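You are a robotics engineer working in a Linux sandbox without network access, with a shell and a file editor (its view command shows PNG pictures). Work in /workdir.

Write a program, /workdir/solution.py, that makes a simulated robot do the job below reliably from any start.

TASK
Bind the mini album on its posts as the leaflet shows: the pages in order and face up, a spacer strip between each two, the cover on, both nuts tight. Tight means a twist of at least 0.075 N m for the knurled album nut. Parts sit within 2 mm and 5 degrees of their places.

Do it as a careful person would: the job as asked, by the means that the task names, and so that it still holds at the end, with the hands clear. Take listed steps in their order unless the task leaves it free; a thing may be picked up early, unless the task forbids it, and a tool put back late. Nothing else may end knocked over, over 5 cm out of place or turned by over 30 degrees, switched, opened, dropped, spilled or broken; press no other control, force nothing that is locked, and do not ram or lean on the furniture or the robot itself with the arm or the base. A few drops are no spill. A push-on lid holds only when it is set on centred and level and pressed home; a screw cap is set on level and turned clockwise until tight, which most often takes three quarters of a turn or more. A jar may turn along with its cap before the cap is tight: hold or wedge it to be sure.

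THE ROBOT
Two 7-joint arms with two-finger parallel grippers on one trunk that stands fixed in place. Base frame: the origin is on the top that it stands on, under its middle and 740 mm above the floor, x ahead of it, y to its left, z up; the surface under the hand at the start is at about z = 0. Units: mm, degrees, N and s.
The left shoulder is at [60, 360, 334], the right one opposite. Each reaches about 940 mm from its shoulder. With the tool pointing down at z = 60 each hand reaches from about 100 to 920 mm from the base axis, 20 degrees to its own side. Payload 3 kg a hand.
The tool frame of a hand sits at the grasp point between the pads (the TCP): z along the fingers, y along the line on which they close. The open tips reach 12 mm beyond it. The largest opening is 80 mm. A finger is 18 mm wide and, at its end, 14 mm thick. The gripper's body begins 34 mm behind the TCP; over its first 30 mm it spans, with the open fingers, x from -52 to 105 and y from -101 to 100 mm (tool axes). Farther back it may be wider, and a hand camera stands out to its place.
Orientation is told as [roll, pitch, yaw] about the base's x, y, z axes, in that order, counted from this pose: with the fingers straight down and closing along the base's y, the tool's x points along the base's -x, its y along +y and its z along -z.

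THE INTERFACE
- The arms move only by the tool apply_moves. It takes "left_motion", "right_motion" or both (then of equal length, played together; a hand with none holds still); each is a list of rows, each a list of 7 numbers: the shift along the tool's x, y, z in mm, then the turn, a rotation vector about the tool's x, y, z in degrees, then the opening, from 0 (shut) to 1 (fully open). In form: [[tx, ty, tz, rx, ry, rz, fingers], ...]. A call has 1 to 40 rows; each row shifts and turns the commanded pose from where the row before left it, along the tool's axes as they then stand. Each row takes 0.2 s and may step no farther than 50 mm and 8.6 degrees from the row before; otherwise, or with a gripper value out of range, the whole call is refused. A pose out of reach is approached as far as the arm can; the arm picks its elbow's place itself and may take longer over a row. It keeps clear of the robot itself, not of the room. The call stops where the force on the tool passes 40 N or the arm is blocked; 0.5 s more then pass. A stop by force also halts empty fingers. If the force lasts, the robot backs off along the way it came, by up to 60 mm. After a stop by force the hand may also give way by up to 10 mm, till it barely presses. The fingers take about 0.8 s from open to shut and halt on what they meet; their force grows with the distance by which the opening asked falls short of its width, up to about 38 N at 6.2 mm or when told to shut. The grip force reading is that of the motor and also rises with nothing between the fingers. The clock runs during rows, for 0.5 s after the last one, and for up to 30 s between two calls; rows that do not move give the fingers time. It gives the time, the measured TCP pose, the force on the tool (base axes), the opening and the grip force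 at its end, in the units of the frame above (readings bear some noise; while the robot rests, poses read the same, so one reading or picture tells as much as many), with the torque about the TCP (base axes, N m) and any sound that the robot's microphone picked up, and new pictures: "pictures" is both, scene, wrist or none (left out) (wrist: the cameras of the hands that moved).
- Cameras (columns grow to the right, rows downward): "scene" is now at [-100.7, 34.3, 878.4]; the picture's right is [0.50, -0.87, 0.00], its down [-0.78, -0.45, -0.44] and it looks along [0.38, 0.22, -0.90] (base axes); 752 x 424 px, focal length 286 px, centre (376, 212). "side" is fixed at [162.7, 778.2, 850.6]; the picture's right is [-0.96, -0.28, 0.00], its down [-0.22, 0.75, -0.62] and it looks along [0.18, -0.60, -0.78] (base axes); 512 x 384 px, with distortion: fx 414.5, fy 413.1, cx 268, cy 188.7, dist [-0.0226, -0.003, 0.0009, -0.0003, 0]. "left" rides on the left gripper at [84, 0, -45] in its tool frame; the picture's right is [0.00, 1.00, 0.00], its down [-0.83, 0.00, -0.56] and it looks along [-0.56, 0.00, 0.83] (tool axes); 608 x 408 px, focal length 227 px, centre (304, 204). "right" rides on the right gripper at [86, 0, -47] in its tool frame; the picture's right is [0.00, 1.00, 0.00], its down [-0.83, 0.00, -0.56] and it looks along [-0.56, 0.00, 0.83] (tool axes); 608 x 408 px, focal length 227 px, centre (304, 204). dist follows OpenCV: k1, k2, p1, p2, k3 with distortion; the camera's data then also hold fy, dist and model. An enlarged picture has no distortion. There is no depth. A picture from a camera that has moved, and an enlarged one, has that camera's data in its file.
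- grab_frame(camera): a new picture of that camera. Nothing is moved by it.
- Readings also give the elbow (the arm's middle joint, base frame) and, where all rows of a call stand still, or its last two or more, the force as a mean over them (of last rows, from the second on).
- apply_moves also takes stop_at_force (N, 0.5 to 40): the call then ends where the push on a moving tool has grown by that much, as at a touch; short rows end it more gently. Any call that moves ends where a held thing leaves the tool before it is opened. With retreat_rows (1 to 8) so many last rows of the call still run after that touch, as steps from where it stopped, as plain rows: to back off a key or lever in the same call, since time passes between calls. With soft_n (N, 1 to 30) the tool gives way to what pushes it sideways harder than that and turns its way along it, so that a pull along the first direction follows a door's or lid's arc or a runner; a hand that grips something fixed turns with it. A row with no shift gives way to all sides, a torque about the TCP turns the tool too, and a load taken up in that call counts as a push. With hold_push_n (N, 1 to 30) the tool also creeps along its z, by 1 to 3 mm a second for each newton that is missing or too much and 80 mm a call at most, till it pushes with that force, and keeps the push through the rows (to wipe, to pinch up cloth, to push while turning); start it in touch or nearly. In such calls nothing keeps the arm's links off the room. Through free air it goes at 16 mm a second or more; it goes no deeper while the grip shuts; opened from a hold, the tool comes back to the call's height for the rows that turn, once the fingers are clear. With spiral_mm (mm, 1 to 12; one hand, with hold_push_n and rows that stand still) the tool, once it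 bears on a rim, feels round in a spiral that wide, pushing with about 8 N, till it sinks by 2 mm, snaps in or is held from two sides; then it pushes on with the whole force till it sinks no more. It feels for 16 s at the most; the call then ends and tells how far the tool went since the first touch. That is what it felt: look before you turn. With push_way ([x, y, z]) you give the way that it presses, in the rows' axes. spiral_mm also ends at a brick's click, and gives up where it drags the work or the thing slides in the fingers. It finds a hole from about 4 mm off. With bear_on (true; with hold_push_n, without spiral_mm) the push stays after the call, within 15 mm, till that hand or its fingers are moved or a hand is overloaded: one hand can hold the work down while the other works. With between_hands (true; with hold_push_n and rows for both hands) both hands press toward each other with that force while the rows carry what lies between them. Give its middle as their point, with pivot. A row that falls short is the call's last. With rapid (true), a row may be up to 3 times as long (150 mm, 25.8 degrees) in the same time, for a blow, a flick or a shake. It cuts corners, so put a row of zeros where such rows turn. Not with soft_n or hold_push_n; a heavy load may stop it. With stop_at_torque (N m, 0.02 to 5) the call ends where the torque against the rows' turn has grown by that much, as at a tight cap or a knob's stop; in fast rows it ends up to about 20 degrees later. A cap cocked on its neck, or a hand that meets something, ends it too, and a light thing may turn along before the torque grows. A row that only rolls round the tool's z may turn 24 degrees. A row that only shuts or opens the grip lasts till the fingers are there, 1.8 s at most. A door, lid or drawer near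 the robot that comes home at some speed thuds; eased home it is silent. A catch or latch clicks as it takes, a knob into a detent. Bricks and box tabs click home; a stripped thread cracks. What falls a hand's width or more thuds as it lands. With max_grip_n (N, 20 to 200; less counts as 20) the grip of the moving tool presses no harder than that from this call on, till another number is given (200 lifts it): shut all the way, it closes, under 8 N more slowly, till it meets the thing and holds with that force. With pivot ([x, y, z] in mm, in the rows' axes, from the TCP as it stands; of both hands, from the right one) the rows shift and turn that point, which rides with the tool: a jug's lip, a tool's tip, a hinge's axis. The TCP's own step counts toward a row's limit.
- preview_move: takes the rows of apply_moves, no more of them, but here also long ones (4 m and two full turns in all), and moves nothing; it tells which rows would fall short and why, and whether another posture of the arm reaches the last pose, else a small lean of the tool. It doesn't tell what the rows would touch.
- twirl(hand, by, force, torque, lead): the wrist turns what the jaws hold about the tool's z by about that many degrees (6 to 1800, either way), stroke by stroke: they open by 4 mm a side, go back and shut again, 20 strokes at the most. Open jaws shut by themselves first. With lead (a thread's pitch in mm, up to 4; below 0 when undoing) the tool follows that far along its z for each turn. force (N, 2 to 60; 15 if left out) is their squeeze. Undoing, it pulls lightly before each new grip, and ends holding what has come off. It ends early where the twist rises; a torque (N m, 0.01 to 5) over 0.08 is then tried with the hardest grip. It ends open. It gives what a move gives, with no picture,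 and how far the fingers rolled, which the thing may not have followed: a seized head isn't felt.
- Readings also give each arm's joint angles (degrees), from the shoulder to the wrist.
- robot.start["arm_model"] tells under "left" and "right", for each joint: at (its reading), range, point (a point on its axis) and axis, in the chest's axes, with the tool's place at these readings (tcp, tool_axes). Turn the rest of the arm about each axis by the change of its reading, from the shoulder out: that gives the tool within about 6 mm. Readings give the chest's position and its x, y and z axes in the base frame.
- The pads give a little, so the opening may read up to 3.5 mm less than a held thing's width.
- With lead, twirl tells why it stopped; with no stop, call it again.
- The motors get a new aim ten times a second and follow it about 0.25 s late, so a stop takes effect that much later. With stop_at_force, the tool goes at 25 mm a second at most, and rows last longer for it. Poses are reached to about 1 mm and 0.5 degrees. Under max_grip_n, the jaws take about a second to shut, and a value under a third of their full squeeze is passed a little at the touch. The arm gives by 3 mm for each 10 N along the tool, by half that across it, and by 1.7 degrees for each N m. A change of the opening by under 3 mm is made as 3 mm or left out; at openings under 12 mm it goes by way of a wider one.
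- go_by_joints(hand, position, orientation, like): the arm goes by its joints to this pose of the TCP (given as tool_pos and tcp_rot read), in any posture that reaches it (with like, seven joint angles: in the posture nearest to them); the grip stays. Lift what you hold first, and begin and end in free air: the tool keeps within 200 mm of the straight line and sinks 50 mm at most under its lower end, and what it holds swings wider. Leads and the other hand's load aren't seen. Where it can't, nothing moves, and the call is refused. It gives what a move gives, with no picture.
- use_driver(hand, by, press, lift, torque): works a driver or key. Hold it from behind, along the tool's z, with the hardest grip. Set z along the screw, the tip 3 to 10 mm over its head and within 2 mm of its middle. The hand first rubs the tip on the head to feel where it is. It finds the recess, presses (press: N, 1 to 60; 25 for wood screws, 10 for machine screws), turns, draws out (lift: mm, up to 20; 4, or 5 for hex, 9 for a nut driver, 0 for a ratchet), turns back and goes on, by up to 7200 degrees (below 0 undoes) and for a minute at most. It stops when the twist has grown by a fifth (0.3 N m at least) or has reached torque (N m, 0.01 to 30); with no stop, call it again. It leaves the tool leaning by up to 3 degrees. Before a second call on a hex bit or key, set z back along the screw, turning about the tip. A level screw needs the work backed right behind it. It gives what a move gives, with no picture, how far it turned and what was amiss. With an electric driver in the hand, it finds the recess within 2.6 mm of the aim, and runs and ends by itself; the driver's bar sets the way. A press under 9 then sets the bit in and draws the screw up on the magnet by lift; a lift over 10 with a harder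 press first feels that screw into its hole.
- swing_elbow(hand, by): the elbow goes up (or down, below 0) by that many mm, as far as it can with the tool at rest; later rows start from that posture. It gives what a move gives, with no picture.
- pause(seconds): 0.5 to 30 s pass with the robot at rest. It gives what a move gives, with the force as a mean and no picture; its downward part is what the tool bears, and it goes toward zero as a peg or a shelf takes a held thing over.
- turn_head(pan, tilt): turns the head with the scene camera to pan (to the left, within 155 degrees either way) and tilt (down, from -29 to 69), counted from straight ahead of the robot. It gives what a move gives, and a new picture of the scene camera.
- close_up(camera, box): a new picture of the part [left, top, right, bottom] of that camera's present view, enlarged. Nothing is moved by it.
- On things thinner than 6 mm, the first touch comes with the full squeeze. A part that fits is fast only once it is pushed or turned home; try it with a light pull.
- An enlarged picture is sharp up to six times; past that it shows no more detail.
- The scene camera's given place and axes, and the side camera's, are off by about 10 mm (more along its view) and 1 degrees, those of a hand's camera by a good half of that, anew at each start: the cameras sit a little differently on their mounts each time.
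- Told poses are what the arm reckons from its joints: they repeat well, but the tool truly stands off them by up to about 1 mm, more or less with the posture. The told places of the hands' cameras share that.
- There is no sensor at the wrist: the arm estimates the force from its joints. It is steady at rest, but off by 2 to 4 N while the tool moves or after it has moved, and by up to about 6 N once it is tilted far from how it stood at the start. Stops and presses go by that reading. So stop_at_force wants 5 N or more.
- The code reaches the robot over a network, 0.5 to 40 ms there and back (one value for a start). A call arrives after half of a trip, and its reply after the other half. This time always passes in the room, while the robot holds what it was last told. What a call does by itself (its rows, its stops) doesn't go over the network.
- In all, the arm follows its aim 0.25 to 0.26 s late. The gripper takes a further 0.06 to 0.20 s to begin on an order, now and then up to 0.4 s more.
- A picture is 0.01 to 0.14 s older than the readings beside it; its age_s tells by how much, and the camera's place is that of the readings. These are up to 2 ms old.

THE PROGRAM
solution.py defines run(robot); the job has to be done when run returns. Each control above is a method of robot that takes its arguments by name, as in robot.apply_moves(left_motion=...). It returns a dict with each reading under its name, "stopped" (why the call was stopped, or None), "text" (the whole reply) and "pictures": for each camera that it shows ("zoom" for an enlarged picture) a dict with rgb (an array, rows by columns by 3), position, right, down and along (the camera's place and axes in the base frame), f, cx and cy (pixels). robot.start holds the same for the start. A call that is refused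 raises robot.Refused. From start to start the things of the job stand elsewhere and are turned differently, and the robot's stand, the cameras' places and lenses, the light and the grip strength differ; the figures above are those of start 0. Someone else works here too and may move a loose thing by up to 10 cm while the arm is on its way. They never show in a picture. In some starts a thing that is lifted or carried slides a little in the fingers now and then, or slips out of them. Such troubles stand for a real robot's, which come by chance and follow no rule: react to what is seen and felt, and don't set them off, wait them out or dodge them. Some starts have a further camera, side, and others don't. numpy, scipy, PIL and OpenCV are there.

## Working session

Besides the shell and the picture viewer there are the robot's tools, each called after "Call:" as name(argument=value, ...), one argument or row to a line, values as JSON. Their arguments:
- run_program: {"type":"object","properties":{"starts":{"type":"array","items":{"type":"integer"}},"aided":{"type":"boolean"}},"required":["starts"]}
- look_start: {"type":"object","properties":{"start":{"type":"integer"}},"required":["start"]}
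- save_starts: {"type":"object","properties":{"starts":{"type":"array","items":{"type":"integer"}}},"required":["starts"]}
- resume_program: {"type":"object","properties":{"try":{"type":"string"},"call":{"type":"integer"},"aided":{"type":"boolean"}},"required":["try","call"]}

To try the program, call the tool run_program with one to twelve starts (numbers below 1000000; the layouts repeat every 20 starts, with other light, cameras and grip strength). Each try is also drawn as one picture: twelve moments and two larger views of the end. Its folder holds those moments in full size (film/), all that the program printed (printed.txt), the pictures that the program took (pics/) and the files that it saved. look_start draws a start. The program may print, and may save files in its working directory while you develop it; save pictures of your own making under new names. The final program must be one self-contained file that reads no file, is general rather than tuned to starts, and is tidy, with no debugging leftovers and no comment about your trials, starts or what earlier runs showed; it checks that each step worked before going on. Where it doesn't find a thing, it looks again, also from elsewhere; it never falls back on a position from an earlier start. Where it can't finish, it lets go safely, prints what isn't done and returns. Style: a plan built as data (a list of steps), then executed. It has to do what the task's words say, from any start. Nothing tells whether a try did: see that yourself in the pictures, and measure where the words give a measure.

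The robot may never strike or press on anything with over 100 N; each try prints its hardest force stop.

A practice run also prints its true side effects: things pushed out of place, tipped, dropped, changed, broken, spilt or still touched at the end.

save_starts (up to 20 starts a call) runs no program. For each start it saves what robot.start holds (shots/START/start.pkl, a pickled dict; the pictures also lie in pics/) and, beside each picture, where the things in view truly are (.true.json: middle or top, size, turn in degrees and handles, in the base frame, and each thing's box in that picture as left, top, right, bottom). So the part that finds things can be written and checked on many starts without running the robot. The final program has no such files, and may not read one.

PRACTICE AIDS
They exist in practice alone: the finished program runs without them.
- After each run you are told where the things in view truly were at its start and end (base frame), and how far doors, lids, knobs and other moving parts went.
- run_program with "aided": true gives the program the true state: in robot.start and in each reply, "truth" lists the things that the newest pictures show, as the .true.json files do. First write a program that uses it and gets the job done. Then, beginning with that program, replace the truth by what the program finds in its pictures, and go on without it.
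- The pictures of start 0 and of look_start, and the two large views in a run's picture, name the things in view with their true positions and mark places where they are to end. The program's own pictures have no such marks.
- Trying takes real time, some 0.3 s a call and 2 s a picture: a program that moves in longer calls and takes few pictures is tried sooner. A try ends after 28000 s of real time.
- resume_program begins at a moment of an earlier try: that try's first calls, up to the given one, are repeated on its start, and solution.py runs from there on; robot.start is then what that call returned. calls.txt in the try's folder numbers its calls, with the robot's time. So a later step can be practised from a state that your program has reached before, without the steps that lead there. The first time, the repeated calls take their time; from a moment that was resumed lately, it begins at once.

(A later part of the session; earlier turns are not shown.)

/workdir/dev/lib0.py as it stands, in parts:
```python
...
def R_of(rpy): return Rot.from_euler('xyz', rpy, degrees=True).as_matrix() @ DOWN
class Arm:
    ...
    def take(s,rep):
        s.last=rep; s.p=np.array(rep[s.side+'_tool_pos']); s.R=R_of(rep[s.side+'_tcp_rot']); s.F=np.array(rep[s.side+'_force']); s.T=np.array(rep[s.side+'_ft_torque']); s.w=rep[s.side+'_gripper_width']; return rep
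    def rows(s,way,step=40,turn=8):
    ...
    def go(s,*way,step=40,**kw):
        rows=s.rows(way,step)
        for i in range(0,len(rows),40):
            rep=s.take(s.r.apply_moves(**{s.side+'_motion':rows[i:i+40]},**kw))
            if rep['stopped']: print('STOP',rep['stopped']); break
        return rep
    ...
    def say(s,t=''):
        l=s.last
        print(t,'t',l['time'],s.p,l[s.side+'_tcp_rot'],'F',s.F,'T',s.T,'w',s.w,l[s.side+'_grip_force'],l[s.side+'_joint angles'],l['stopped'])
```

Call:
run_program(
  starts=[0,6,8,17,19],
  aided=true,
)

```text
start 0: the program ran to its end; ended at 0 s after 32 calls; force stops 0; side effects: none; picture: runs/003_start0/film.png
truly, at the start (base frame, mm): blue album page middle [340.0, -20.0, 18.0], turned -90.0 degrees; spacer strip middle [335.0, 465.0, 16.0], turned 0.0 degrees; pink album page middle [255.0, 360.0, 18.0], turned -90.0 degrees; spacer strip middle [335.0, -125.0, 16.0], turned 0.0 degrees; green album page middle [425.0, 360.0, 18.0], turned -90.0 degrees; spacer strip middle [335.0, 515.0, 16.0], turned 0.0 degrees; yellow album page middle [255.0, -20.0, 18.0], turned -90.0 degrees; spacer strip middle [335.0, -175.0, 16.0], turned 0.0 degrees; purple album page middle [340.0, 360.0, 16.0], turned -90.0 degrees; rose-print album cover middle [425.0, -20.0, 16.0], turned -90.0 degrees; knurled album nut middle [380.0, 210.0, 12.0], turned -90.0 degrees; knurled album nut middle [380.0, 130.0, 12.0], turned -90.0 degrees; mini album leaflet middle [613.0, 295.0, 133.0], turned -89.0 degrees; grey craft board middle [350.0, 170.0, 7.0], turned -90.0 degrees; keepsake lid middle [590.0, -450.0, 19.0], turned -90.0 degrees; album back with posts middle [280.0, 170.0, 30.0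], turned -90.0 degrees
truly, at the end (base frame, mm): blue album page middle [340.0, -20.0, 18.0], turned -90.0 degrees; spacer strip middle [335.0, 465.0, 16.0], turned 0.0 degrees; pink album page middle [255.0, 360.0, 18.0], turned -90.0 degrees; spacer strip middle [335.0, -125.0, 16.0], turned 0.0 degrees; green album page middle [425.0, 360.0, 18.0], turned -90.0 degrees; spacer strip middle [335.0, 515.0, 16.0], turned 0.0 degrees; yellow album page middle [255.0, -20.0, 18.0], turned -90.0 degrees; spacer strip middle [335.0, -175.0, 16.0], turned 0.0 degrees; purple album page middle [340.0, 360.0, 16.0], turned -90.0 degrees; rose-print album cover middle [425.0, -20.0, 16.0], turned -90.0 degrees; knurled album nut middle [380.0, 210.0, 12.0], turned -90.0 degrees; knurled album nut middle [380.0, 130.0, 12.0], turned -90.0 degrees; mini album leaflet middle [613.0, 295.0, 133.0], turned -89.0 degrees; grey craft board middle [350.0, 170.0, 7.0], turned -90.0 degrees; keepsake lid middle [590.0, -450.0, 19.0], turned -90.0 degrees; album back with posts middle [280.0, 170.0, 30.0], turned -90.0 degrees
55. 360.  24.] right -90 | right hand would fall short: row 2, 3 (row 2: the arm would meet the other arm; short by 153.0 mm and 20.0 degrees; no clear posture reaches the last pose from here; it does with the tool turned by [11.0, 11.0, 0.0] degrees about the base axes)
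purple [340. 360.  24.] left 90 | every row is in reach
purple [340. 360.  24.] left -90 | every row is in reach
purple [340. 360.  24.] right 90 | right hand would fall short: row 2, 3 (row 2: the arm would meet the other arm; short by 309.0 mm and 42.0 degrees; another posture of the arm reaches the last pose)
purple [340. 360.  24.] right -90 | right hand would fall short: row 2, 3 (row 2: the arm would meet the other arm; short by 309.0 mm and 42.0 degrees; another posture of the arm reaches the last pose)
green [425. 360.  24.] left 90 | every row is in reach
green [425. 360.  24.] left -90 | every row is in reach
green [425. 360.  24.] right 90 | right hand would fall short: row 2, 3 (row 2: the arm would meet the other arm; short by 326.0 mm and 44.0 degrees; no clear posture reaches the last pose from here; it does with the tool turned by [30.0, 0.0, 0.0] degrees about the base axes)
green [425. 360.  24.] right -90 | right hand would fall short: row 2, 3 (row 2: the arm would meet the other arm; short by 326.0 mm and 44.0 degrees; no clear posture reaches the last pose from here; it does with the tool turned by [30.0, 0.0, 0.0] degrees about the base axes)
yellow [255. -20.  24.] left 90 | every row is in reach
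yellow [255. -20.  24.] left -90 | every row is in reach
yellow [255. -20.  24.] right 90 | every row is in reach
yellow [255. -20.  24.] right -90 | every row is in reach
cover [425. -20.  24.] left 90 | every row is in reach
cover [425. -20.  24.] left -90 | every row is in reach
cover [425. -20.  24.] right 90 | every row is in reach
cover [425. -20.  24.] right -90 | every row is in reach
spL1 [335. 465.  24.] left 0 | every row is in reach
spL1 [335. 465.  24.] left 180 | every row is in reach
spL2 [335. 515.  24.] left 0 | every row is in reach
spL2 [335. 515.  24.] left 180 | every row is in reach
spR2 [ 335. -175.   24.] left 0 | every row is in reach
spR2 [ 335. -175.   24.] left 180 | left hand would fall short: row 2, 3 (row 2: the arm would meet the robot's body; short by 165.0 mm and 71.0 degrees; another posture of the arm reaches the last pose)
spR2 [ 335. -175.   24.] right 0 | every row is in reach
spR2 [ 335. -175.   24.] right 180 | every row is in reach

start 6: the program ran to its end; ended at 0 s after 28 calls; force stops 0; side effects: none; picture: runs/003_start6/film.png
truly, at the start (base frame, mm): blue album page middle [290.0, 80.0, 18.0], turned -90.0 degrees; spacer strip middle [285.0, 565.0, 16.0], turned 0.0 degrees; pink album page middle [205.0, 460.0, 18.0], turned -90.0 degrees; spacer strip middle [285.0, -25.0, 16.0], turned 0.0 degrees; green album page middle [375.0, 460.0, 18.0], turned -90.0 degrees; spacer strip middle [285.0, 615.0, 16.0], turned 0.0 degrees; yellow album page middle [205.0, 80.0, 18.0], turned -90.0 degrees; spacer strip middle [285.0, -75.0, 16.0], turned 0.0 degrees; purple album page middle [290.0, 460.0, 16.0], turned -90.0 degrees; rose-print album cover middle [375.0, 80.0, 16.0], turned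 -90.0 degrees; knurled album nut middle [330.0, 310.0, 12.0], turned -90.0 degrees; knurled album nut middle [330.0, 230.0, 12.0], turned -90.0 degrees; mini album leaflet middle [564.0, 252.0, 133.0], turned -92.0 degrees; grey craft board middle [300.0, 270.0, 7.0], turned -90.0 degrees; keepsake lid middle [540.0, -350.0, 19.0], turned -90.0 degrees; album back with posts middle [230.0, 270.0, 30.0], turned -90.0 degrees
truly, at the end (base frame, mm): blue album page middle [290.0, 80.0, 18.0], turned -90.0 degrees; spacer strip middle [285.0, 565.0, 16.0], turned 0.0 degrees; pink album page middle [205.0, 460.0, 18.0], turned -90.0 degrees; spacer strip middle [285.0, -25.0, 16.0], turned 0.0 degrees; green album page middle [375.0, 460.0, 18.0], turned -90.0 degrees; spacer strip middle [285.0, 615.0, 16.0], turned 0.0 degrees; yellow album page middle [205.0, 80.0, 18.0], turned -90.0 degrees; spacer strip middle [285.0, -75.0, 16.0], turned 0.0 degrees; purple album page middle [290.0, 460.0, 16.0], turned -90.0 degrees; rose-print album cover middle [375.0, 80.0, 16.0], turned -90.0 degrees; knurled album nut middle [330.0, 310.0, 12.0], turned -90.0 degrees; knurled album nut middle [330.0, 230.0, 12.0], turned -90.0 degrees; mini album leaflet middle [564.0, 252.0, 133.0], turned -92.0 degrees; grey craft board middle [300.0, 270.0, 7.0], turned -90.0 degrees; keepsake lid middle [540.0, -350.0, 19.0], turned -90.0 degrees; album back with posts middle [230.0, 270.0, 30.0], turned -90.0 degrees
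ned by [-11.0, -11.0, 0.0] degrees about the base axes)
pink [205. 460.  24.] left -90 | left hand would fall short: row 2, 3 (row 2: joint 2, 4 at its end (1 is at the shoulder); short by 129.0 mm and 41.0 degrees; another posture of the arm reaches the last pose)
pink [205. 460.  24.] right 90 | right hand would fall short: row 2, 3 (row 2: the arm would meet the other arm; short by 144.0 mm and 22.0 degrees; no clear posture reaches the last pose from here)
pink [205. 460.  24.] right -90 | right hand would fall short: row 2, 3 (row 2: the arm would meet the other arm; short by 228.0 mm and 36.0 degrees; no clear posture reaches the last pose from here)
purple [290. 460.  24.] left 90 | left hand would fall short: row 2 (row 2: joint 4 at its end (1 is at the shoulder); short by 20.0 mm and 8.0 degrees; another posture of the arm reaches the last pose)
purple [290. 460.  24.] left -90 | left hand would fall short: row 2 (row 2: joint 4 at its end (1 is at the shoulder); short by 20.0 mm and 8.0 degrees; another posture of the arm reaches the last pose)
green [375. 460.  24.] left 90 | every row is in reach
green [375. 460.  24.] left -90 | every row is in reach
yellow [205.  80.  24.] left 90 | left hand would fall short: row 3 (row 3: the arm would meet the robot's body; short by 20.0 mm and 0.0 degrees; another posture of the arm reaches the last pose)
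yellow [205.  80.  24.] left -90 | every row is in reach
yellow [205.  80.  24.] right 90 | every row is in reach
yellow [205.  80.  24.] right -90 | right hand would fall short: row 2, 3 (row 2: the arm would meet the robot's body; short by 3.0 mm and 1.0 degrees; another posture of the arm reaches the last pose)
cover [375.  80.  24.] left 90 | every row is in reach
cover [375.  80.  24.] left -90 | every row is in reach
cover [375.  80.  24.] right 90 | every row is in reach
cover [375.  80.  24.] right -90 | every row is in reach
spL1 [285. 565.  24.] left 0 | every row is in reach
spL1 [285. 565.  24.] left 180 | every row is in reach
spL2 [285. 615.  24.] left 0 | every row is in reach
spL2 [285. 615.  24.] left 180 | every row is in reach
spR2 [285. -75.  24.] left 0 | every row is in reach
spR2 [285. -75.  24.] left 180 | left hand would fall short: row 2, 3 (row 2: the arm would meet the robot's body; short by 175.0 mm and 59.0 degrees; another posture of the arm reaches the last pose)
spR2 [285. -75.  24.] right 0 | every row is in reach
spR2 [285. -75.  24.] right 180 | every row is in reach

start 8: the program ran to its end; ended at 0 s after 28 calls; force stops 0; side effects: none; picture: runs/003_start8/film.png
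truly, at the start (base frame, mm): blue album page middle [340.0, 80.0, 18.0], turned -90.0 degrees; spacer strip middle [335.0, 565.0, 16.0], turned 0.0 degrees; pink album page middle [255.0, 460.0, 18.0], turned -90.0 degrees; spacer strip middle [335.0, -25.0, 16.0], turned 0.0 degrees; green album page middle [425.0, 460.0, 18.0], turned -90.0 degrees; spacer strip middle [335.0, 615.0, 16.0], turned 0.0 degrees; yellow album page middle [255.0, 80.0, 18.0], turned -90.0 degrees; spacer strip middle [335.0, -75.0, 16.0], turned 0.0 degrees; purple album page middle [340.0, 460.0, 16.0], turned -90.0 degrees; rose-print album cover middle [425.0, 80.0, 16.0], turned -90.0 degrees; knurled album nut middle [367.0, 316.0, 12.0], turned -117.0 degrees; knurled album nut middle [380.0, 230.0, 12.0], turned -90.0 degrees; mini album leaflet middle [612.0, 253.0, 133.0], turned -90.0 degrees; grey craft board middle [350.0, 270.0, 7.0], turned -90.0 degrees; album back with posts middle [280.0, 270.0, 30.0], turned -90.0 degrees; keepsake lid middle [590.0, -350.0, 19.0], turned -90.0 degrees
truly, at the end (base frame, mm): blue album page middle [340.0, 80.0, 18.0], turned -90.0 degrees; spacer strip middle [335.0, 565.0, 16.0], turned 0.0 degrees; pink album page middle [255.0, 460.0, 18.0], turned -90.0 degrees; spacer strip middle [335.0, -25.0, 16.0], turned 0.0 degrees; green album page middle [425.0, 460.0, 18.0], turned -90.0 degrees; spacer strip middle [335.0, 615.0, 16.0], turned 0.0 degrees; yellow album page middle [255.0, 80.0, 18.0], turned -90.0 degrees; spacer strip middle [335.0, -75.0, 16.0], turned 0.0 degrees; purple album page middle [340.0, 460.0, 16.0], turned -90.0 degrees; rose-print album cover middle [425.0, 80.0, 16.0], turned -90.0 degrees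; knurled album nut middle [367.0, 316.0, 12.0], turned -117.0 degrees; knurled album nut middle [380.0, 230.0, 12.0], turned -90.0 degrees; mini album leaflet middle [612.0, 253.0, 133.0], turned -90.0 degrees; grey craft board middle [350.0, 270.0, 7.0], turned -90.0 degrees; album back with posts middle [280.0, 270.0, 30.0], turned -90.0 degrees; keepsake lid middle [590.0, -350.0, 19.0], turned -90.0 degrees
-90 | left hand would fall short: row 2, 3 (row 2: the arm would meet the robot's body; short by 85.0 mm and 28.0 degrees; another posture of the arm reaches the last pose)
album [280. 270.  24.] right 90 | every row is in reach
album [280. 270.  24.] right -90 | right hand would fall short: row 2, 3 (row 2: the arm would meet the other arm; short by 59.0 mm and 14.0 degrees; another posture of the arm reaches the last pose)
pink [255. 460.  24.] left 90 | left hand would fall short: row 2, 3 (row 2: joint 2, 4 at its end (1 is at the shoulder); short by 74.0 mm and 27.0 degrees; another posture of the arm reaches the last pose)
pink [255. 460.  24.] left -90 | left hand would fall short: row 2, 3 (row 2: joint 2, 4 at its end (1 is at the shoulder); short by 74.0 mm and 27.0 degrees; another posture of the arm reaches the last pose)
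pink [255. 460.  24.] right 90 | right hand would fall short: row 2, 3 (row 2: the arm would meet the other arm; short by 61.0 mm and 10.0 degrees; no clear posture reaches the last pose from here)
pink [255. 460.  24.] right -90 | right hand would fall short: row 2, 3 (row 2: the arm would meet the other arm; short by 185.0 mm and 31.0 degrees; no clear posture reaches the last pose from here)
purple [340. 460.  24.] left 90 | every row is in reach
purple [340. 460.  24.] left -90 | every row is in reach
green [425. 460.  24.] left 90 | every row is in reach
green [425. 460.  24.] left -90 | every row is in reach
yellow [255.  80.  24.] left 90 | every row is in reach
yellow [255.  80.  24.] left -90 | every row is in reach
yellow [255.  80.  24.] right 90 | every row is in reach
yellow [255.  80.  24.] right -90 | every row is in reach
cover [425.  80.  24.] left 90 | every row is in reach
cover [425.  80.  24.] left -90 | every row is in reach
cover [425.  80.  24.] right 90 | every row is in reach
cover [425.  80.  24.] right -90 | every row is in reach
spL1 [335. 565.  24.] left 0 | every row is in reach
spL1 [335. 565.  24.] left 180 | every row is in reach
spL2 [335. 615.  24.] left 0 | every row is in reach
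spL2 [335. 615.  24.] left 180 | every row is in reach
spR2 [335. -75.  24.] left 0 | every row is in reach
spR2 [335. -75.  24.] left 180 | left hand would fall short: row 2, 3 (row 2: the arm would meet the robot's body; short by 170.0 mm and 56.0 degrees; another posture of the arm reaches the last pose)
spR2 [335. -75.  24.] right 0 | every row is in reach
spR2 [335. -75.  24.] right 180 | every row is in reach

start 17: the program ran to its end; ended at 1 s after 32 calls; force stops 0; side effects: none; picture: runs/003_start17/film.png
truly, at the start (base frame, mm): blue album page middle [290.0, 30.0, 18.0], turned -90.0 degrees; spacer strip middle [285.0, 515.0, 16.0], turned 0.0 degrees; pink album page middle [205.0, 410.0, 18.0], turned -90.0 degrees; spacer strip middle [285.0, -75.0, 16.0], turned 0.0 degrees; green album page middle [375.0, 410.0, 18.0], turned -90.0 degrees; spacer strip middle [285.0, 565.0, 16.0], turned 0.0 degrees; yellow album page middle [205.0, 30.0, 18.0], turned -90.0 degrees; spacer strip middle [285.0, -125.0, 16.0], turned 0.0 degrees; purple album page middle [290.0, 410.0, 16.0], turned -90.0 degrees; rose-print album cover middle [375.0, 30.0, 16.0], turned -90.0 degrees; knurled album nut middle [330.0, 260.0, 12.0], turned -90.0 degrees; knurled album nut middle [312.0, 198.0, 12.0], turned -24.0 degrees; mini album leaflet middle [570.0, 230.0, 133.0], turned -89.0 degrees; grey craft board middle [300.0, 220.0, 7.0], turned -90.0 degrees; album back with posts middle [230.0, 220.0, 30.0], turned -90.0 degrees; keepsake lid middle [540.0, -400.0, 19.0], turned -90.0 degrees
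truly, at the end (base frame, mm): blue album page middle [290.0, 30.0, 18.0], turned -90.0 degrees; spacer strip middle [285.0, 515.0, 16.0], turned 0.0 degrees; pink album page middle [205.0, 410.0, 18.0], turned -90.0 degrees; spacer strip middle [285.0, -75.0, 16.0], turned 0.0 degrees; green album page middle [375.0, 410.0, 18.0], turned -90.0 degrees; spacer strip middle [285.0, 565.0, 16.0], turned 0.0 degrees; yellow album page middle [205.0, 30.0, 18.0], turned -90.0 degrees; spacer strip middle [285.0, -125.0, 16.0], turned 0.0 degrees; purple album page middle [290.0, 410.0, 16.0], turned -90.0 degrees; rose-print album cover middle [375.0, 30.0, 16.0], turned -90.0 degrees; knurled album nut middle [330.0, 260.0, 12.0], turned -90.0 degrees; knurled album nut middle [312.0, 198.0, 12.0], turned -24.0 degrees; mini album leaflet middle [570.0, 230.0, 133.0], turned -89.0 degrees; grey craft board middle [300.0, 220.0, 7.0], turned -90.0 degrees; album back with posts middle [230.0, 220.0, 30.0], turned -90.0 degrees; keepsake lid middle [540.0, -400.0, 19.0], turned -90.0 degrees
195.0 mm and 28.0 degrees; no clear posture reaches the last pose from here)
purple [290. 410.  24.] left 90 | left hand would fall short: row 2, 3 (row 2: the arm would meet the robot's body; short by 76.0 mm and 29.0 degrees; another posture of the arm reaches the last pose)
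purple [290. 410.  24.] left -90 | left hand would fall short: row 2, 3 (row 2: the arm would meet the robot's body; short by 85.0 mm and 32.0 degrees; another posture of the arm reaches the last pose)
purple [290. 410.  24.] right 90 | right hand would fall short: row 3 (row 3: the arm is stretched; short by 20.0 mm and 0.0 degrees; no clear posture reaches the last pose from here; it does with the tool turned by [30.0, 0.0, 0.0] degrees about the base axes)
purple [290. 410.  24.] right -90 | right hand would fall short: row 2, 3 (row 2: the arm would meet the other arm; short by 121.0 mm and 18.0 degrees; no clear posture reaches the last pose from here)
green [375. 410.  24.] left 90 | every row is in reach
green [375. 410.  24.] left -90 | every row is in reach
green [375. 410.  24.] right 90 | right hand would fall short: row 2, 3 (row 2: the arm would meet the other arm; short by 241.0 mm and 36.0 degrees; no clear posture reaches the last pose from here)
green [375. 410.  24.] right -90 | right hand would fall short: row 2, 3 (row 2: the arm would meet the other arm; short by 241.0 mm and 36.0 degrees; no clear posture reaches the last pose from here)
yellow [205.  30.  24.] left 90 | every row is in reach
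yellow [205.  30.  24.] left -90 | every row is in reach
yellow [205.  30.  24.] right 90 | every row is in reach
yellow [205.  30.  24.] right -90 | every row is in reach
cover [375.  30.  24.] left 90 | every row is in reach
cover [375.  30.  24.] left -90 | every row is in reach
cover [375.  30.  24.] right 90 | every row is in reach
cover [375.  30.  24.] right -90 | every row is in reach
spL1 [285. 515.  24.] left 0 | every row is in reach
spL1 [285. 515.  24.] left 180 | every row is in reach
spL2 [285. 565.  24.] left 0 | every row is in reach
spL2 [285. 565.  24.] left 180 | every row is in reach
spR2 [ 285. -125.   24.] left 0 | every row is in reach
spR2 [ 285. -125.   24.] left 180 | left hand would fall short: row 2, 3 (row 2: the arm would meet the robot's body; short by 182.0 mm and 65.0 degrees; another posture of the arm reaches the last pose)
spR2 [ 285. -125.   24.] right 0 | every row is in reach
spR2 [ 285. -125.   24.] right 180 | every row is in reach

start 19: the program ran to its end; ended at 0 s after 36 calls; force stops 0; side effects: none; picture: runs/003_start19/film.png
truly, at the start (base frame, mm): blue album page middle [290.0, -120.0, 18.0], turned -90.0 degrees; spacer strip middle [285.0, 365.0, 16.0], turned 0.0 degrees; pink album page middle [205.0, 260.0, 18.0], turned -90.0 degrees; spacer strip middle [285.0, -225.0, 16.0], turned 0.0 degrees; green album page middle [375.0, 260.0, 18.0], turned -90.0 degrees; spacer strip middle [285.0, 415.0, 16.0], turned 0.0 degrees; yellow album page middle [205.0, -120.0, 18.0], turned -90.0 degrees; spacer strip middle [285.0, -275.0, 16.0], turned 0.0 degrees; purple album page middle [290.0, 260.0, 16.0], turned -90.0 degrees; rose-print album cover middle [375.0, -120.0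, 16.0], turned -90.0 degrees; knurled album nut middle [330.0, 110.0, 12.0], turned -90.0 degrees; knurled album nut middle [330.0, 30.0, 12.0], turned -90.0 degrees; mini album leaflet middle [563.0, 53.0, 133.0], turned -90.0 degrees; keepsake lid middle [540.0, -550.0, 19.0], turned -90.0 degrees; keepsake box middle [295.0, -550.0, 24.0], turned -90.0 degrees; grey craft board middle [300.0, 70.0, 7.0], turned -90.0 degrees
truly, at the end (base frame, mm): blue album page middle [290.0, -120.0, 18.0], turned -90.0 degrees; spacer strip middle [285.0, 365.0, 16.0], turned 0.0 degrees; pink album page middle [205.0, 260.0, 18.0], turned -90.0 degrees; spacer strip middle [285.0, -225.0, 16.0], turned 0.0 degrees; green album page middle [375.0, 260.0, 18.0], turned -90.0 degrees; spacer strip middle [285.0, 415.0, 16.0], turned 0.0 degrees; yellow album page middle [205.0, -120.0, 18.0], turned -90.0 degrees; spacer strip middle [285.0, -275.0, 16.0], turned 0.0 degrees; purple album page middle [290.0, 260.0, 16.0], turned -90.0 degrees; rose-print album cover middle [375.0, -120.0, 16.0], turned -90.0 degrees; knurled album nut middle [330.0, 110.0, 12.0], turned -90.0 degrees; knurled album nut middle [330.0, 30.0, 12.0], turned -90.0 degrees; mini album leaflet middle [563.0, 53.0, 133.0], turned -90.0 degrees; keepsake lid middle [540.0, -550.0, 19.0], turned -90.0 degrees; keepsake box middle [295.0, -550.0, 24.0], turned -90.0 degrees; grey craft board middle [300.0, 70.0, 7.0], turned -90.0 degrees
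 row 2 (row 2: joint 2, 4 at its end (1 is at the shoulder); short by 177.0 mm and 37.0 degrees; another posture of the arm reaches the last pose)
cover [ 375. -120.   24.] left 90 | every row is in reach
cover [ 375. -120.   24.] left -90 | every row is in reach
cover [ 375. -120.   24.] right 90 | every row is in reach
cover [ 375. -120.   24.] right -90 | every row is in reach
spL1 [285. 365.  24.] left 0 | left hand would fall short: row 2, 3 (row 2: the arm would meet the robot's body; short by 88.0 mm and 0.0 degrees; another posture of the arm reaches the last pose)
spL1 [285. 365.  24.] left 180 | left hand would fall short: row 2, 3 (row 2: the arm would meet the robot's body; short by 87.0 mm and 42.0 degrees; another posture of the arm reaches the last pose)
spL1 [285. 365.  24.] right 0 | every row is in reach
spL1 [285. 365.  24.] right 180 | every row is in reach
spL2 [285. 415.  24.] left 0 | left hand would fall short: row 2, 3 (row 2: the arm would meet the robot's body; short by 139.0 mm and 0.0 degrees; another posture of the arm reaches the last pose)
spL2 [285. 415.  24.] left 180 | left hand would fall short: row 2, 3 (row 2: the arm would meet the robot's body; short by 117.0 mm and 51.0 degrees; another posture of the arm reaches the last pose)
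spL2 [285. 415.  24.] right 0 | right hand would fall short: row 3 (row 3: the arm would meet the other arm; short by 60.0 mm and 0.0 degrees; no clear posture reaches the last pose from here; it does with the tool turned by [30.0, 0.0, 0.0] degrees about the base axes)
spL2 [285. 415.  24.] right 180 | right hand would fall short: row 3 (row 3: the arm would meet the other arm; short by 60.0 mm and 0.0 degrees; no clear posture reaches the last pose from here; it does with the tool turned by [30.0, 0.0, 0.0] degrees about the base axes)
spR2 [ 285. -275.   24.] left 0 | every row is in reach
spR2 [ 285. -275.   24.] left 180 | left hand would fall short: row 2, 3 (row 2: the arm would meet the robot's body; short by 188.0 mm and 83.0 degrees; another posture of the arm reaches the last pose)
spR2 [ 285. -275.   24.] right 0 | right hand would fall short: row 2, 3 (row 2: the arm would meet the robot's body; short by 93.0 mm and 0.0 degrees; another posture of the arm reaches the last pose)
spR2 [ 285. -275.   24.] right 180 | right hand would fall short: row 2, 3 (row 2: the arm would meet the robot's body; short by 93.0 mm and 58.0 degrees; another posture of the arm reaches the last pose)
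```

View /workdir/dev/m1.png

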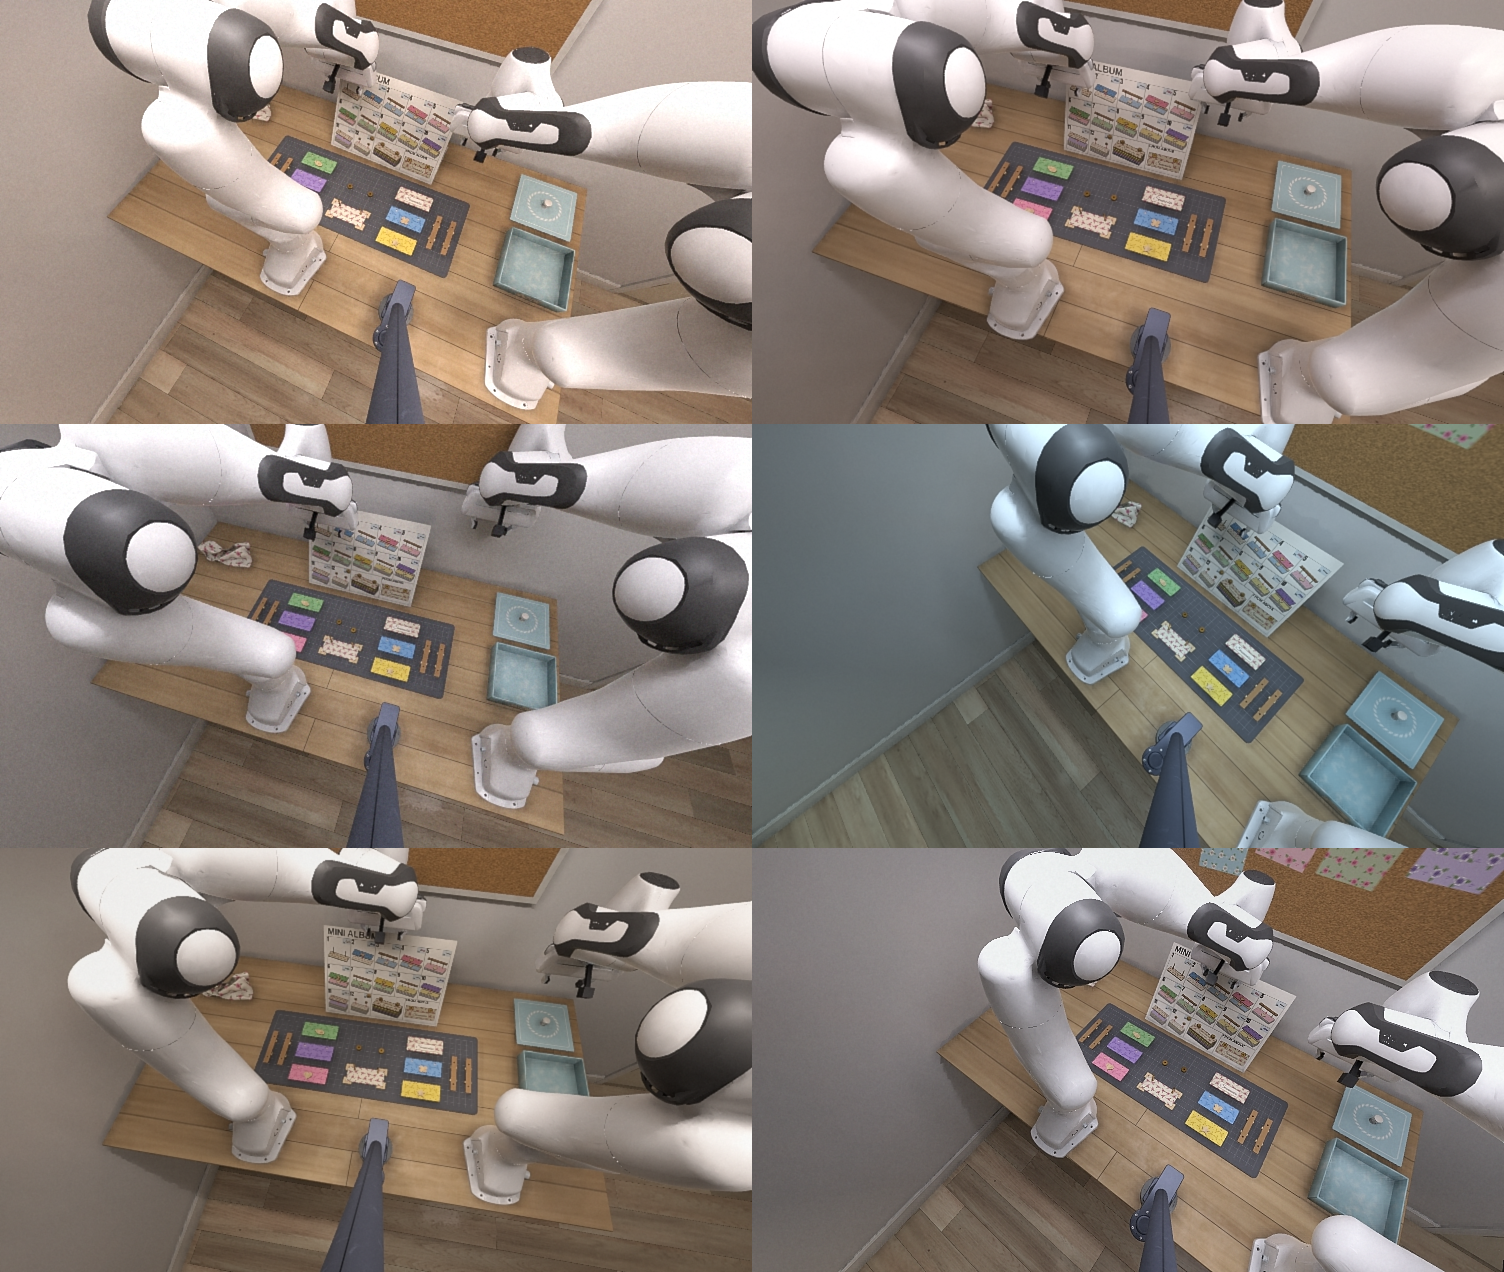

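```bash
cd /workdir; head -c 600 runs/003_start0/printed.txt; echo; for s in 0 6 17 19; do echo == $s; grep -aE '^(pink|album)' runs/003_start$s/printed.txt | sed -e 's/hand would fall short: //; s/of the arm reaches the last pose//; s/reaches the last pose from here//; s/degrees about the base axes//; s/(1 is at the shoulder)//; s/the arm would meet//; s/it does with the tool turned by//'; done
```

```text
{'stopped': None, 'text': 'every row is in reach', 'every row is in reach': '', 'pictures': {}}
album [280. 170.  24.] left 90 | every row is in reach
album [280. 170.  24.] left -90 | every row is in reach
album [280. 170.  24.] right 90 | every row is in reach
album [280. 170.  24.] right -90 | right hand would fall short: row 2, 3 (row 2: the arm would meet the robot's body; short by 10.0 mm and 2.0 degrees; another posture of the arm reaches the last pose)
pink [255. 360.  24.] left 90 | left hand would fall short: row 2, 3 (row 2: the arm would meet the robot's body; short by 109.0 mm and
== 0
album [280. 170.  24.] left 90 | every row is in reach
album [280. 170.  24.] left -90 | every row is in reach
album [280. 170.  24.] right 90 | every row is in reach
album [280. 170.  24.] right -90 | right row 2, 3 (row 2:  the robot's body; short by 10.0 mm and 2.0 degrees; another posture )
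pink [255. 360.  24.] left 90 | left row 2, 3 (row 2:  the robot's body; short by 109.0 mm and 33.0 degrees; no clear posture ;  [-11.0, 11.0, 0.0] )
pink [255. 360.  24.] left -90 | left row 2, 3 (row 2:  the robot's body; short by 109.0 mm and 34.0 degrees; no clear posture ;  [0.0, 15.0, 0.0] )
pink [255. 360.  24.] right 90 | right row 2, 3 (row 2:  the other arm; short by 24.0 mm and 3.0 degrees; no clear posture ;  [11.0, 11.0, 0.0] )
pink [255. 360.  24.] right -90 | right row 2, 3 (row 2:  the other arm; short by 153.0 mm and 20.0 degrees; no clear posture ;  [11.0, 11.0, 0.0] )
== 6
album [230. 270.  24.] left 90 | left row 2, 3 (row 2:  the robot's body; short by 146.0 mm and 45.0 degrees; no clear posture ;  [0.0, 15.0, 0.0] )
album [230. 270.  24.] left -90 | left row 2, 3 (row 2:  the robot's body; short by 146.0 mm and 45.0 degrees; no clear posture ;  [0.0, 15.0, 0.0] )
album [230. 270.  24.] right 90 | right row 3 (row 3:  the robot's body; short by 79.0 mm and 0.0 degrees; no clear posture ;  [0.0, 15.0, 0.0] )
album [230. 270.  24.] right -90 | right row 2, 3 (row 2:  the other arm; short by 91.0 mm and 20.0 degrees; no clear posture ;  [0.0, 15.0, 0.0] )
pink [205. 460.  24.] left 90 | left row 2, 3 (row 2: joint 2, 4 at its end ; short by 129.0 mm and 41.0 degrees; no clear posture ;  [-11.0, -11.0, 0.0] )
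pink [205. 460.  24.] left -90 | left row 2, 3 (row 2: joint 2, 4 at its end ; short by 129.0 mm and 41.0 degrees; another posture )
pink [205. 460.  24.] right 90 | right row 2, 3 (row 2:  the other arm; short by 144.0 mm and 22.0 degrees; no clear posture )
pink [205. 460.  24.] right -90 | right row 2, 3 (row 2:  the other arm; short by 228.0 mm and 36.0 degrees; no clear posture )
== 17
album [230. 220.  24.] left 90 | left row 2, 3 (row 2: joint 2, 4 at its end ; short by 97.0 mm and 31.0 degrees; another posture )
album [230. 220.  24.] left -90 | left row 2, 3 (row 2: joint 2, 4 at its end ; short by 98.0 mm and 32.0 degrees; another posture )
album [230. 220.  24.] right 90 | every row is in reach
album [230. 220.  24.] right -90 | right row 2, 3 (row 2:  the robot's body; short by 49.0 mm and 10.0 degrees; another posture )
pink [205. 410.  24.] left 90 | left row 2, 3 (row 2:  the robot's body; short by 164.0 mm and 51.0 degrees; no clear posture )
pink [205. 410.  24.] left -90 | left row 2, 3 (row 2:  the robot's body; short by 157.0 mm and 49.0 degrees; no clear posture )
pink [205. 410.  24.] right 90 | right row 2, 3 (row 2:  the other arm; short by 84.0 mm and 12.0 degrees; no clear posture )
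pink [205. 410.  24.] right -90 | right row 2, 3 (row 2:  the other arm; short by 195.0 mm and 28.0 degrees; no clear posture )
== 19
album [230.  70.  24.] left 90 | every row is in reach
album [230.  70.  24.] left -90 | every row is in reach
album [230.  70.  24.] right 90 | every row is in reach
album [230.  70.  24.] right -90 | every row is in reach
pink [205. 260.  24.] left 90 | left row 2, 3 (row 2: joint 2, 4 at its end ; short by 99.0 mm and 27.0 degrees; no clear posture ;  [11.0, 11.0, 0.0] )
pink [205. 260.  24.] left -90 | left row 2, 3 (row 2: joint 2, 4 at its end ; short by 99.0 mm and 27.0 degrees; no clear posture ;  [11.0, 11.0, 0.0] )
pink [205. 260.  24.] right 90 | right row 2, 3 (row 2:  the robot's body; short by 10.0 mm and 1.0 degrees; no clear posture ;  [0.0, 15.0, 0.0] )
pink [205. 260.  24.] right -90 | right row 2, 3 (row 2:  the robot's body; short by 91.0 mm and 11.0 degrees; no clear posture ;  [0.0, 30.0, 0.0] )
```

```bash
cd /workdir; cat > dev/geo.py <<'E'
import pickle,numpy as np,cv2
def ray(p,u,v): return p['along']+p['right']*(u-p['cx'])/p['f']+p['down']*(v-p['cy'])/p['f']
def onz(p,u,v,z):
    d=ray(p,u,v); return p['position']+d*(z-p['position'][2])/d[2]
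def proj(p,X):
    d=np.asarray(X)-p['position']; z=d@p['along']
    return np.stack([p['cx']+p['f']*(d@p['right'])/z,p['cy']+p['f']*(d@p['down'])/z],-1)
def top(p,x0,x1,y0,y1,z,s):
    xs=np.arange(x1,x0,-s);ys=np.arange(y1,y0,-s)
    X=np.stack(np.broadcast_arrays(xs[:,None],ys[None],z),-1)
    uv=proj(p,X).astype(np.float32)-0.5
    return cv2.remap(p['rgb'],uv[...,0],uv[...,1],cv2.INTER_LINEAR)
E
python3 -c "
import sys;sys.path.insert(0,'dev')
from geo import *
st=pickle.load(open('shots/0/start.pkl','rb'));p=st['pictures']['scene']
print('table corner',onz(p,162,200,0),onz(p,662,222,0))
print('skirting left',onz(p,245,262,-740),onz(p,110,420,-740))
print('skirting back',onz(p,650,322,-740),onz(p,678,337,-740),onz(p,750,330,-740))
ims=[]
for s in (0,19):
  st=pickle.load(open(f'shots/{s}/start.pkl','rb'));p=st['pictures']['scene']
  im=top(p,-200,900,-800,1000,0,2.).copy()
  for x in range(-200,900,200): cv2.line(im,(0,(900-x)//2),(900,(900-x)//2),(255,255,0));cv2.putText(im,str(x),(0,(900-x)//2),0,.4,(255,255,0))
  for y in range(-800,1000,200): cv2.line(im,((1000-y)//2,0),((1000-y)//2,600),(255,255,0));cv2.putText(im,str(y),((1000-y)//2,12),0,.4,(255,255,0))
  ims.append(im)
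cv2.imwrite('dev/a.png',np.vstack(ims)[...,::-1])
"
```

```text
table corner [-64.44972111 918.2053142    0.        ] [ 719.14450282 -601.37594504    0.        ]
skirting left [ -78.75165749  925.44459832 -740.        ] [-969.10164893  960.1696902  -740.        ]
skirting back [  748.69246648 -1152.80675428  -740.        ] [  743.10720451 -1288.64562115  -740.        ] [  969.28911632 -1611.81947112  -740.        ]
```

View /workdir/dev/a.png

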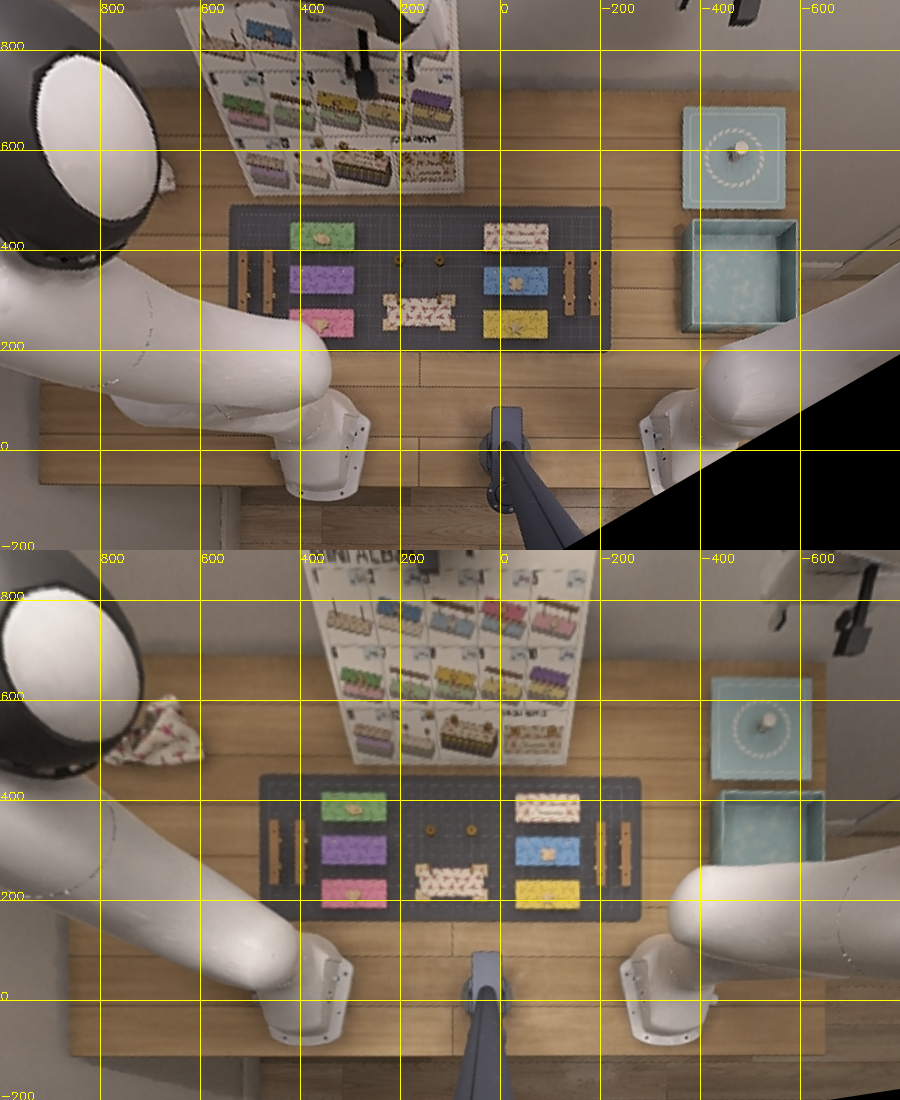

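```bash
cd /workdir; cat dev/lib0.py > solution.py; cat >> solution.py <<'E'
import sys,re,time
def run(robot):
    sys.stdout=open('log.txt','w',buffering=1)
    L=Arm(robot,'left'); A=Arm(robot,'right')
    L.go(([450,192,340],R_of([0,0,0])),([430,450,340],R_of([0,0,20])),([330,620,340],R_of([0,0,45]))); L.say('parked')
    A.go(([400,-200,260],R_of([0,0,30])),([350,50,150],R_of([0,0,90]))); A.say()
    def pv(A,way,step=1000,turn=200):
        t=robot.preview_move(**{A.side+'_motion':A.rows(way,step=step,turn=turn)})['text']
        if 'every row' in t: return 'ok'
        m=re.search(r'\(row (\d+): ([^;]*); short by ([\d.]+)',t)
        why=m.group(2); why='B' if 'body' in why else 'O' if 'other' in why else 'S' if 'stretch' in why else 'J' if 'joint' in why else why
        return f"{m.group(1)}{why}{float(m.group(3)):.0f}"+('*' if 'another' in t else '')
    t0=time.time()
    for rpy in ([0,0,90],[0,-25,90],[0,0,0],[0,0,45],[0,0,135],[0,0,179]):
        print('rpy',rpy)
        for x in (205,230,249,255,290,340,425) if rpy[2]==90 else (205,230,249):
            print(x,*['%9s'%pv(A,[([x,y,110],R_of(rpy)),([x,y,22],R_of(rpy))]) for y in (170,210,230,250,270,310,330,360,410)])
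    print(time.time()-t0)
    # small steps
    def raw(rows,t):
        A.take(robot.apply_moves(right_motion=rows)); A.say(t)
    A.go(([280,170,100],R_of([0,0,90]))); A.say('at')
    for i in range(3): raw([[0,0,0,0,0,0,1]],'zero')
    for i in range(6): raw([[0.3,0,0,0,0,0,1]],'x+.3')
    for i in range(6): raw([[-0.3,0,0,0,0,0,1]],'x-.3')
    for i in range(6): raw([[0,0.3,0,0,0,0,1]],'y+.3')
    for i in range(6): raw([[0,-0.3,0,0,0,0,1]],'y-.3')
    for i in range(4): raw([[0,0,0,0,0,0.3,1]],'rz+.3')
    for i in range(4): raw([[0,0,0,0,0,-0.3,1]],'rz-.3')
    for i in range(5): raw([[0,0,2,0,0,0,1]],'z+2')
    for i in range(5): raw([[0,0,-2,0,0,0,1]],'z-2')
    for i in range(5): A.go(([280,170,100],R_of([0,0,90]))); A.say('go')
E
```

```text
(no output)
```

Call:
run_program(
  starts=[0],
  aided=true,
)

```text
start 0: the program ran to its end; ended at 46 s after 287 calls; force stops 0; side effects: none; picture: runs/004_start0/film.png
truly, at the start (base frame, mm): blue album page middle [340.0, -20.0, 18.0], turned -90.0 degrees; spacer strip middle [335.0, 465.0, 16.0], turned 0.0 degrees; pink album page middle [255.0, 360.0, 18.0], turned -90.0 degrees; spacer strip middle [335.0, -125.0, 16.0], turned 0.0 degrees; green album page middle [425.0, 360.0, 18.0], turned -90.0 degrees; spacer strip middle [335.0, 515.0, 16.0], turned 0.0 degrees; yellow album page middle [255.0, -20.0, 18.0], turned -90.0 degrees; spacer strip middle [335.0, -175.0, 16.0], turned 0.0 degrees; purple album page middle [340.0, 360.0, 16.0], turned -90.0 degrees; rose-print album cover middle [425.0, -20.0, 16.0], turned -90.0 degrees; knurled album nut middle [380.0, 210.0, 12.0], turned -90.0 degrees; knurled album nut middle [380.0, 130.0, 12.0], turned -90.0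 degrees; mini album leaflet middle [613.0, 295.0, 133.0], turned -89.0 degrees; grey craft board middle [350.0, 170.0, 7.0], turned -90.0 degrees; keepsake lid middle [590.0, -450.0, 19.0], turned -90.0 degrees; album back with posts middle [280.0, 170.0, 30.0], turned -90.0 degrees
truly, at the end (base frame, mm): blue album page middle [340.0, -20.0, 18.0], turned -90.0 degrees; spacer strip middle [335.0, 465.0, 16.0], turned 0.0 degrees; pink album page middle [255.0, 360.0, 18.0], turned -90.0 degrees; spacer strip middle [335.0, -125.0, 16.0], turned 0.0 degrees; green album page middle [425.0, 360.0, 18.0], turned -90.0 degrees; spacer strip middle [335.0, 515.0, 16.0], turned 0.0 degrees; yellow album page middle [255.0, -20.0, 18.0], turned -90.0 degrees; spacer strip middle [335.0, -175.0, 16.0], turned 0.0 degrees; purple album page middle [340.0, 360.0, 16.0], turned -90.0 degrees; rose-print album cover middle [425.0, -20.0, 16.0], turned -90.0 degrees; knurled album nut middle [380.0, 210.0, 12.0], turned -90.0 degrees; knurled album nut middle [380.0, 130.0, 12.0], turned -90.0 degrees; album back with posts middle [280.0, 170.0, 30.0], turned -90.0 degrees; grey craft board middle [350.0, 170.0, 7.0], turned -90.0 degrees; mini album leaflet middle [613.0, 295.0, 133.0], turned -89.0 degrees; napkin middle [549.0, 785.0, 25.0], its own corners [[579.0, 877.0, 2.0], [527.0, 819.0, 10.0], [568.0, 668.0, 0.0], [619.0, 694.0, 48.0]], 18% lying open
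```

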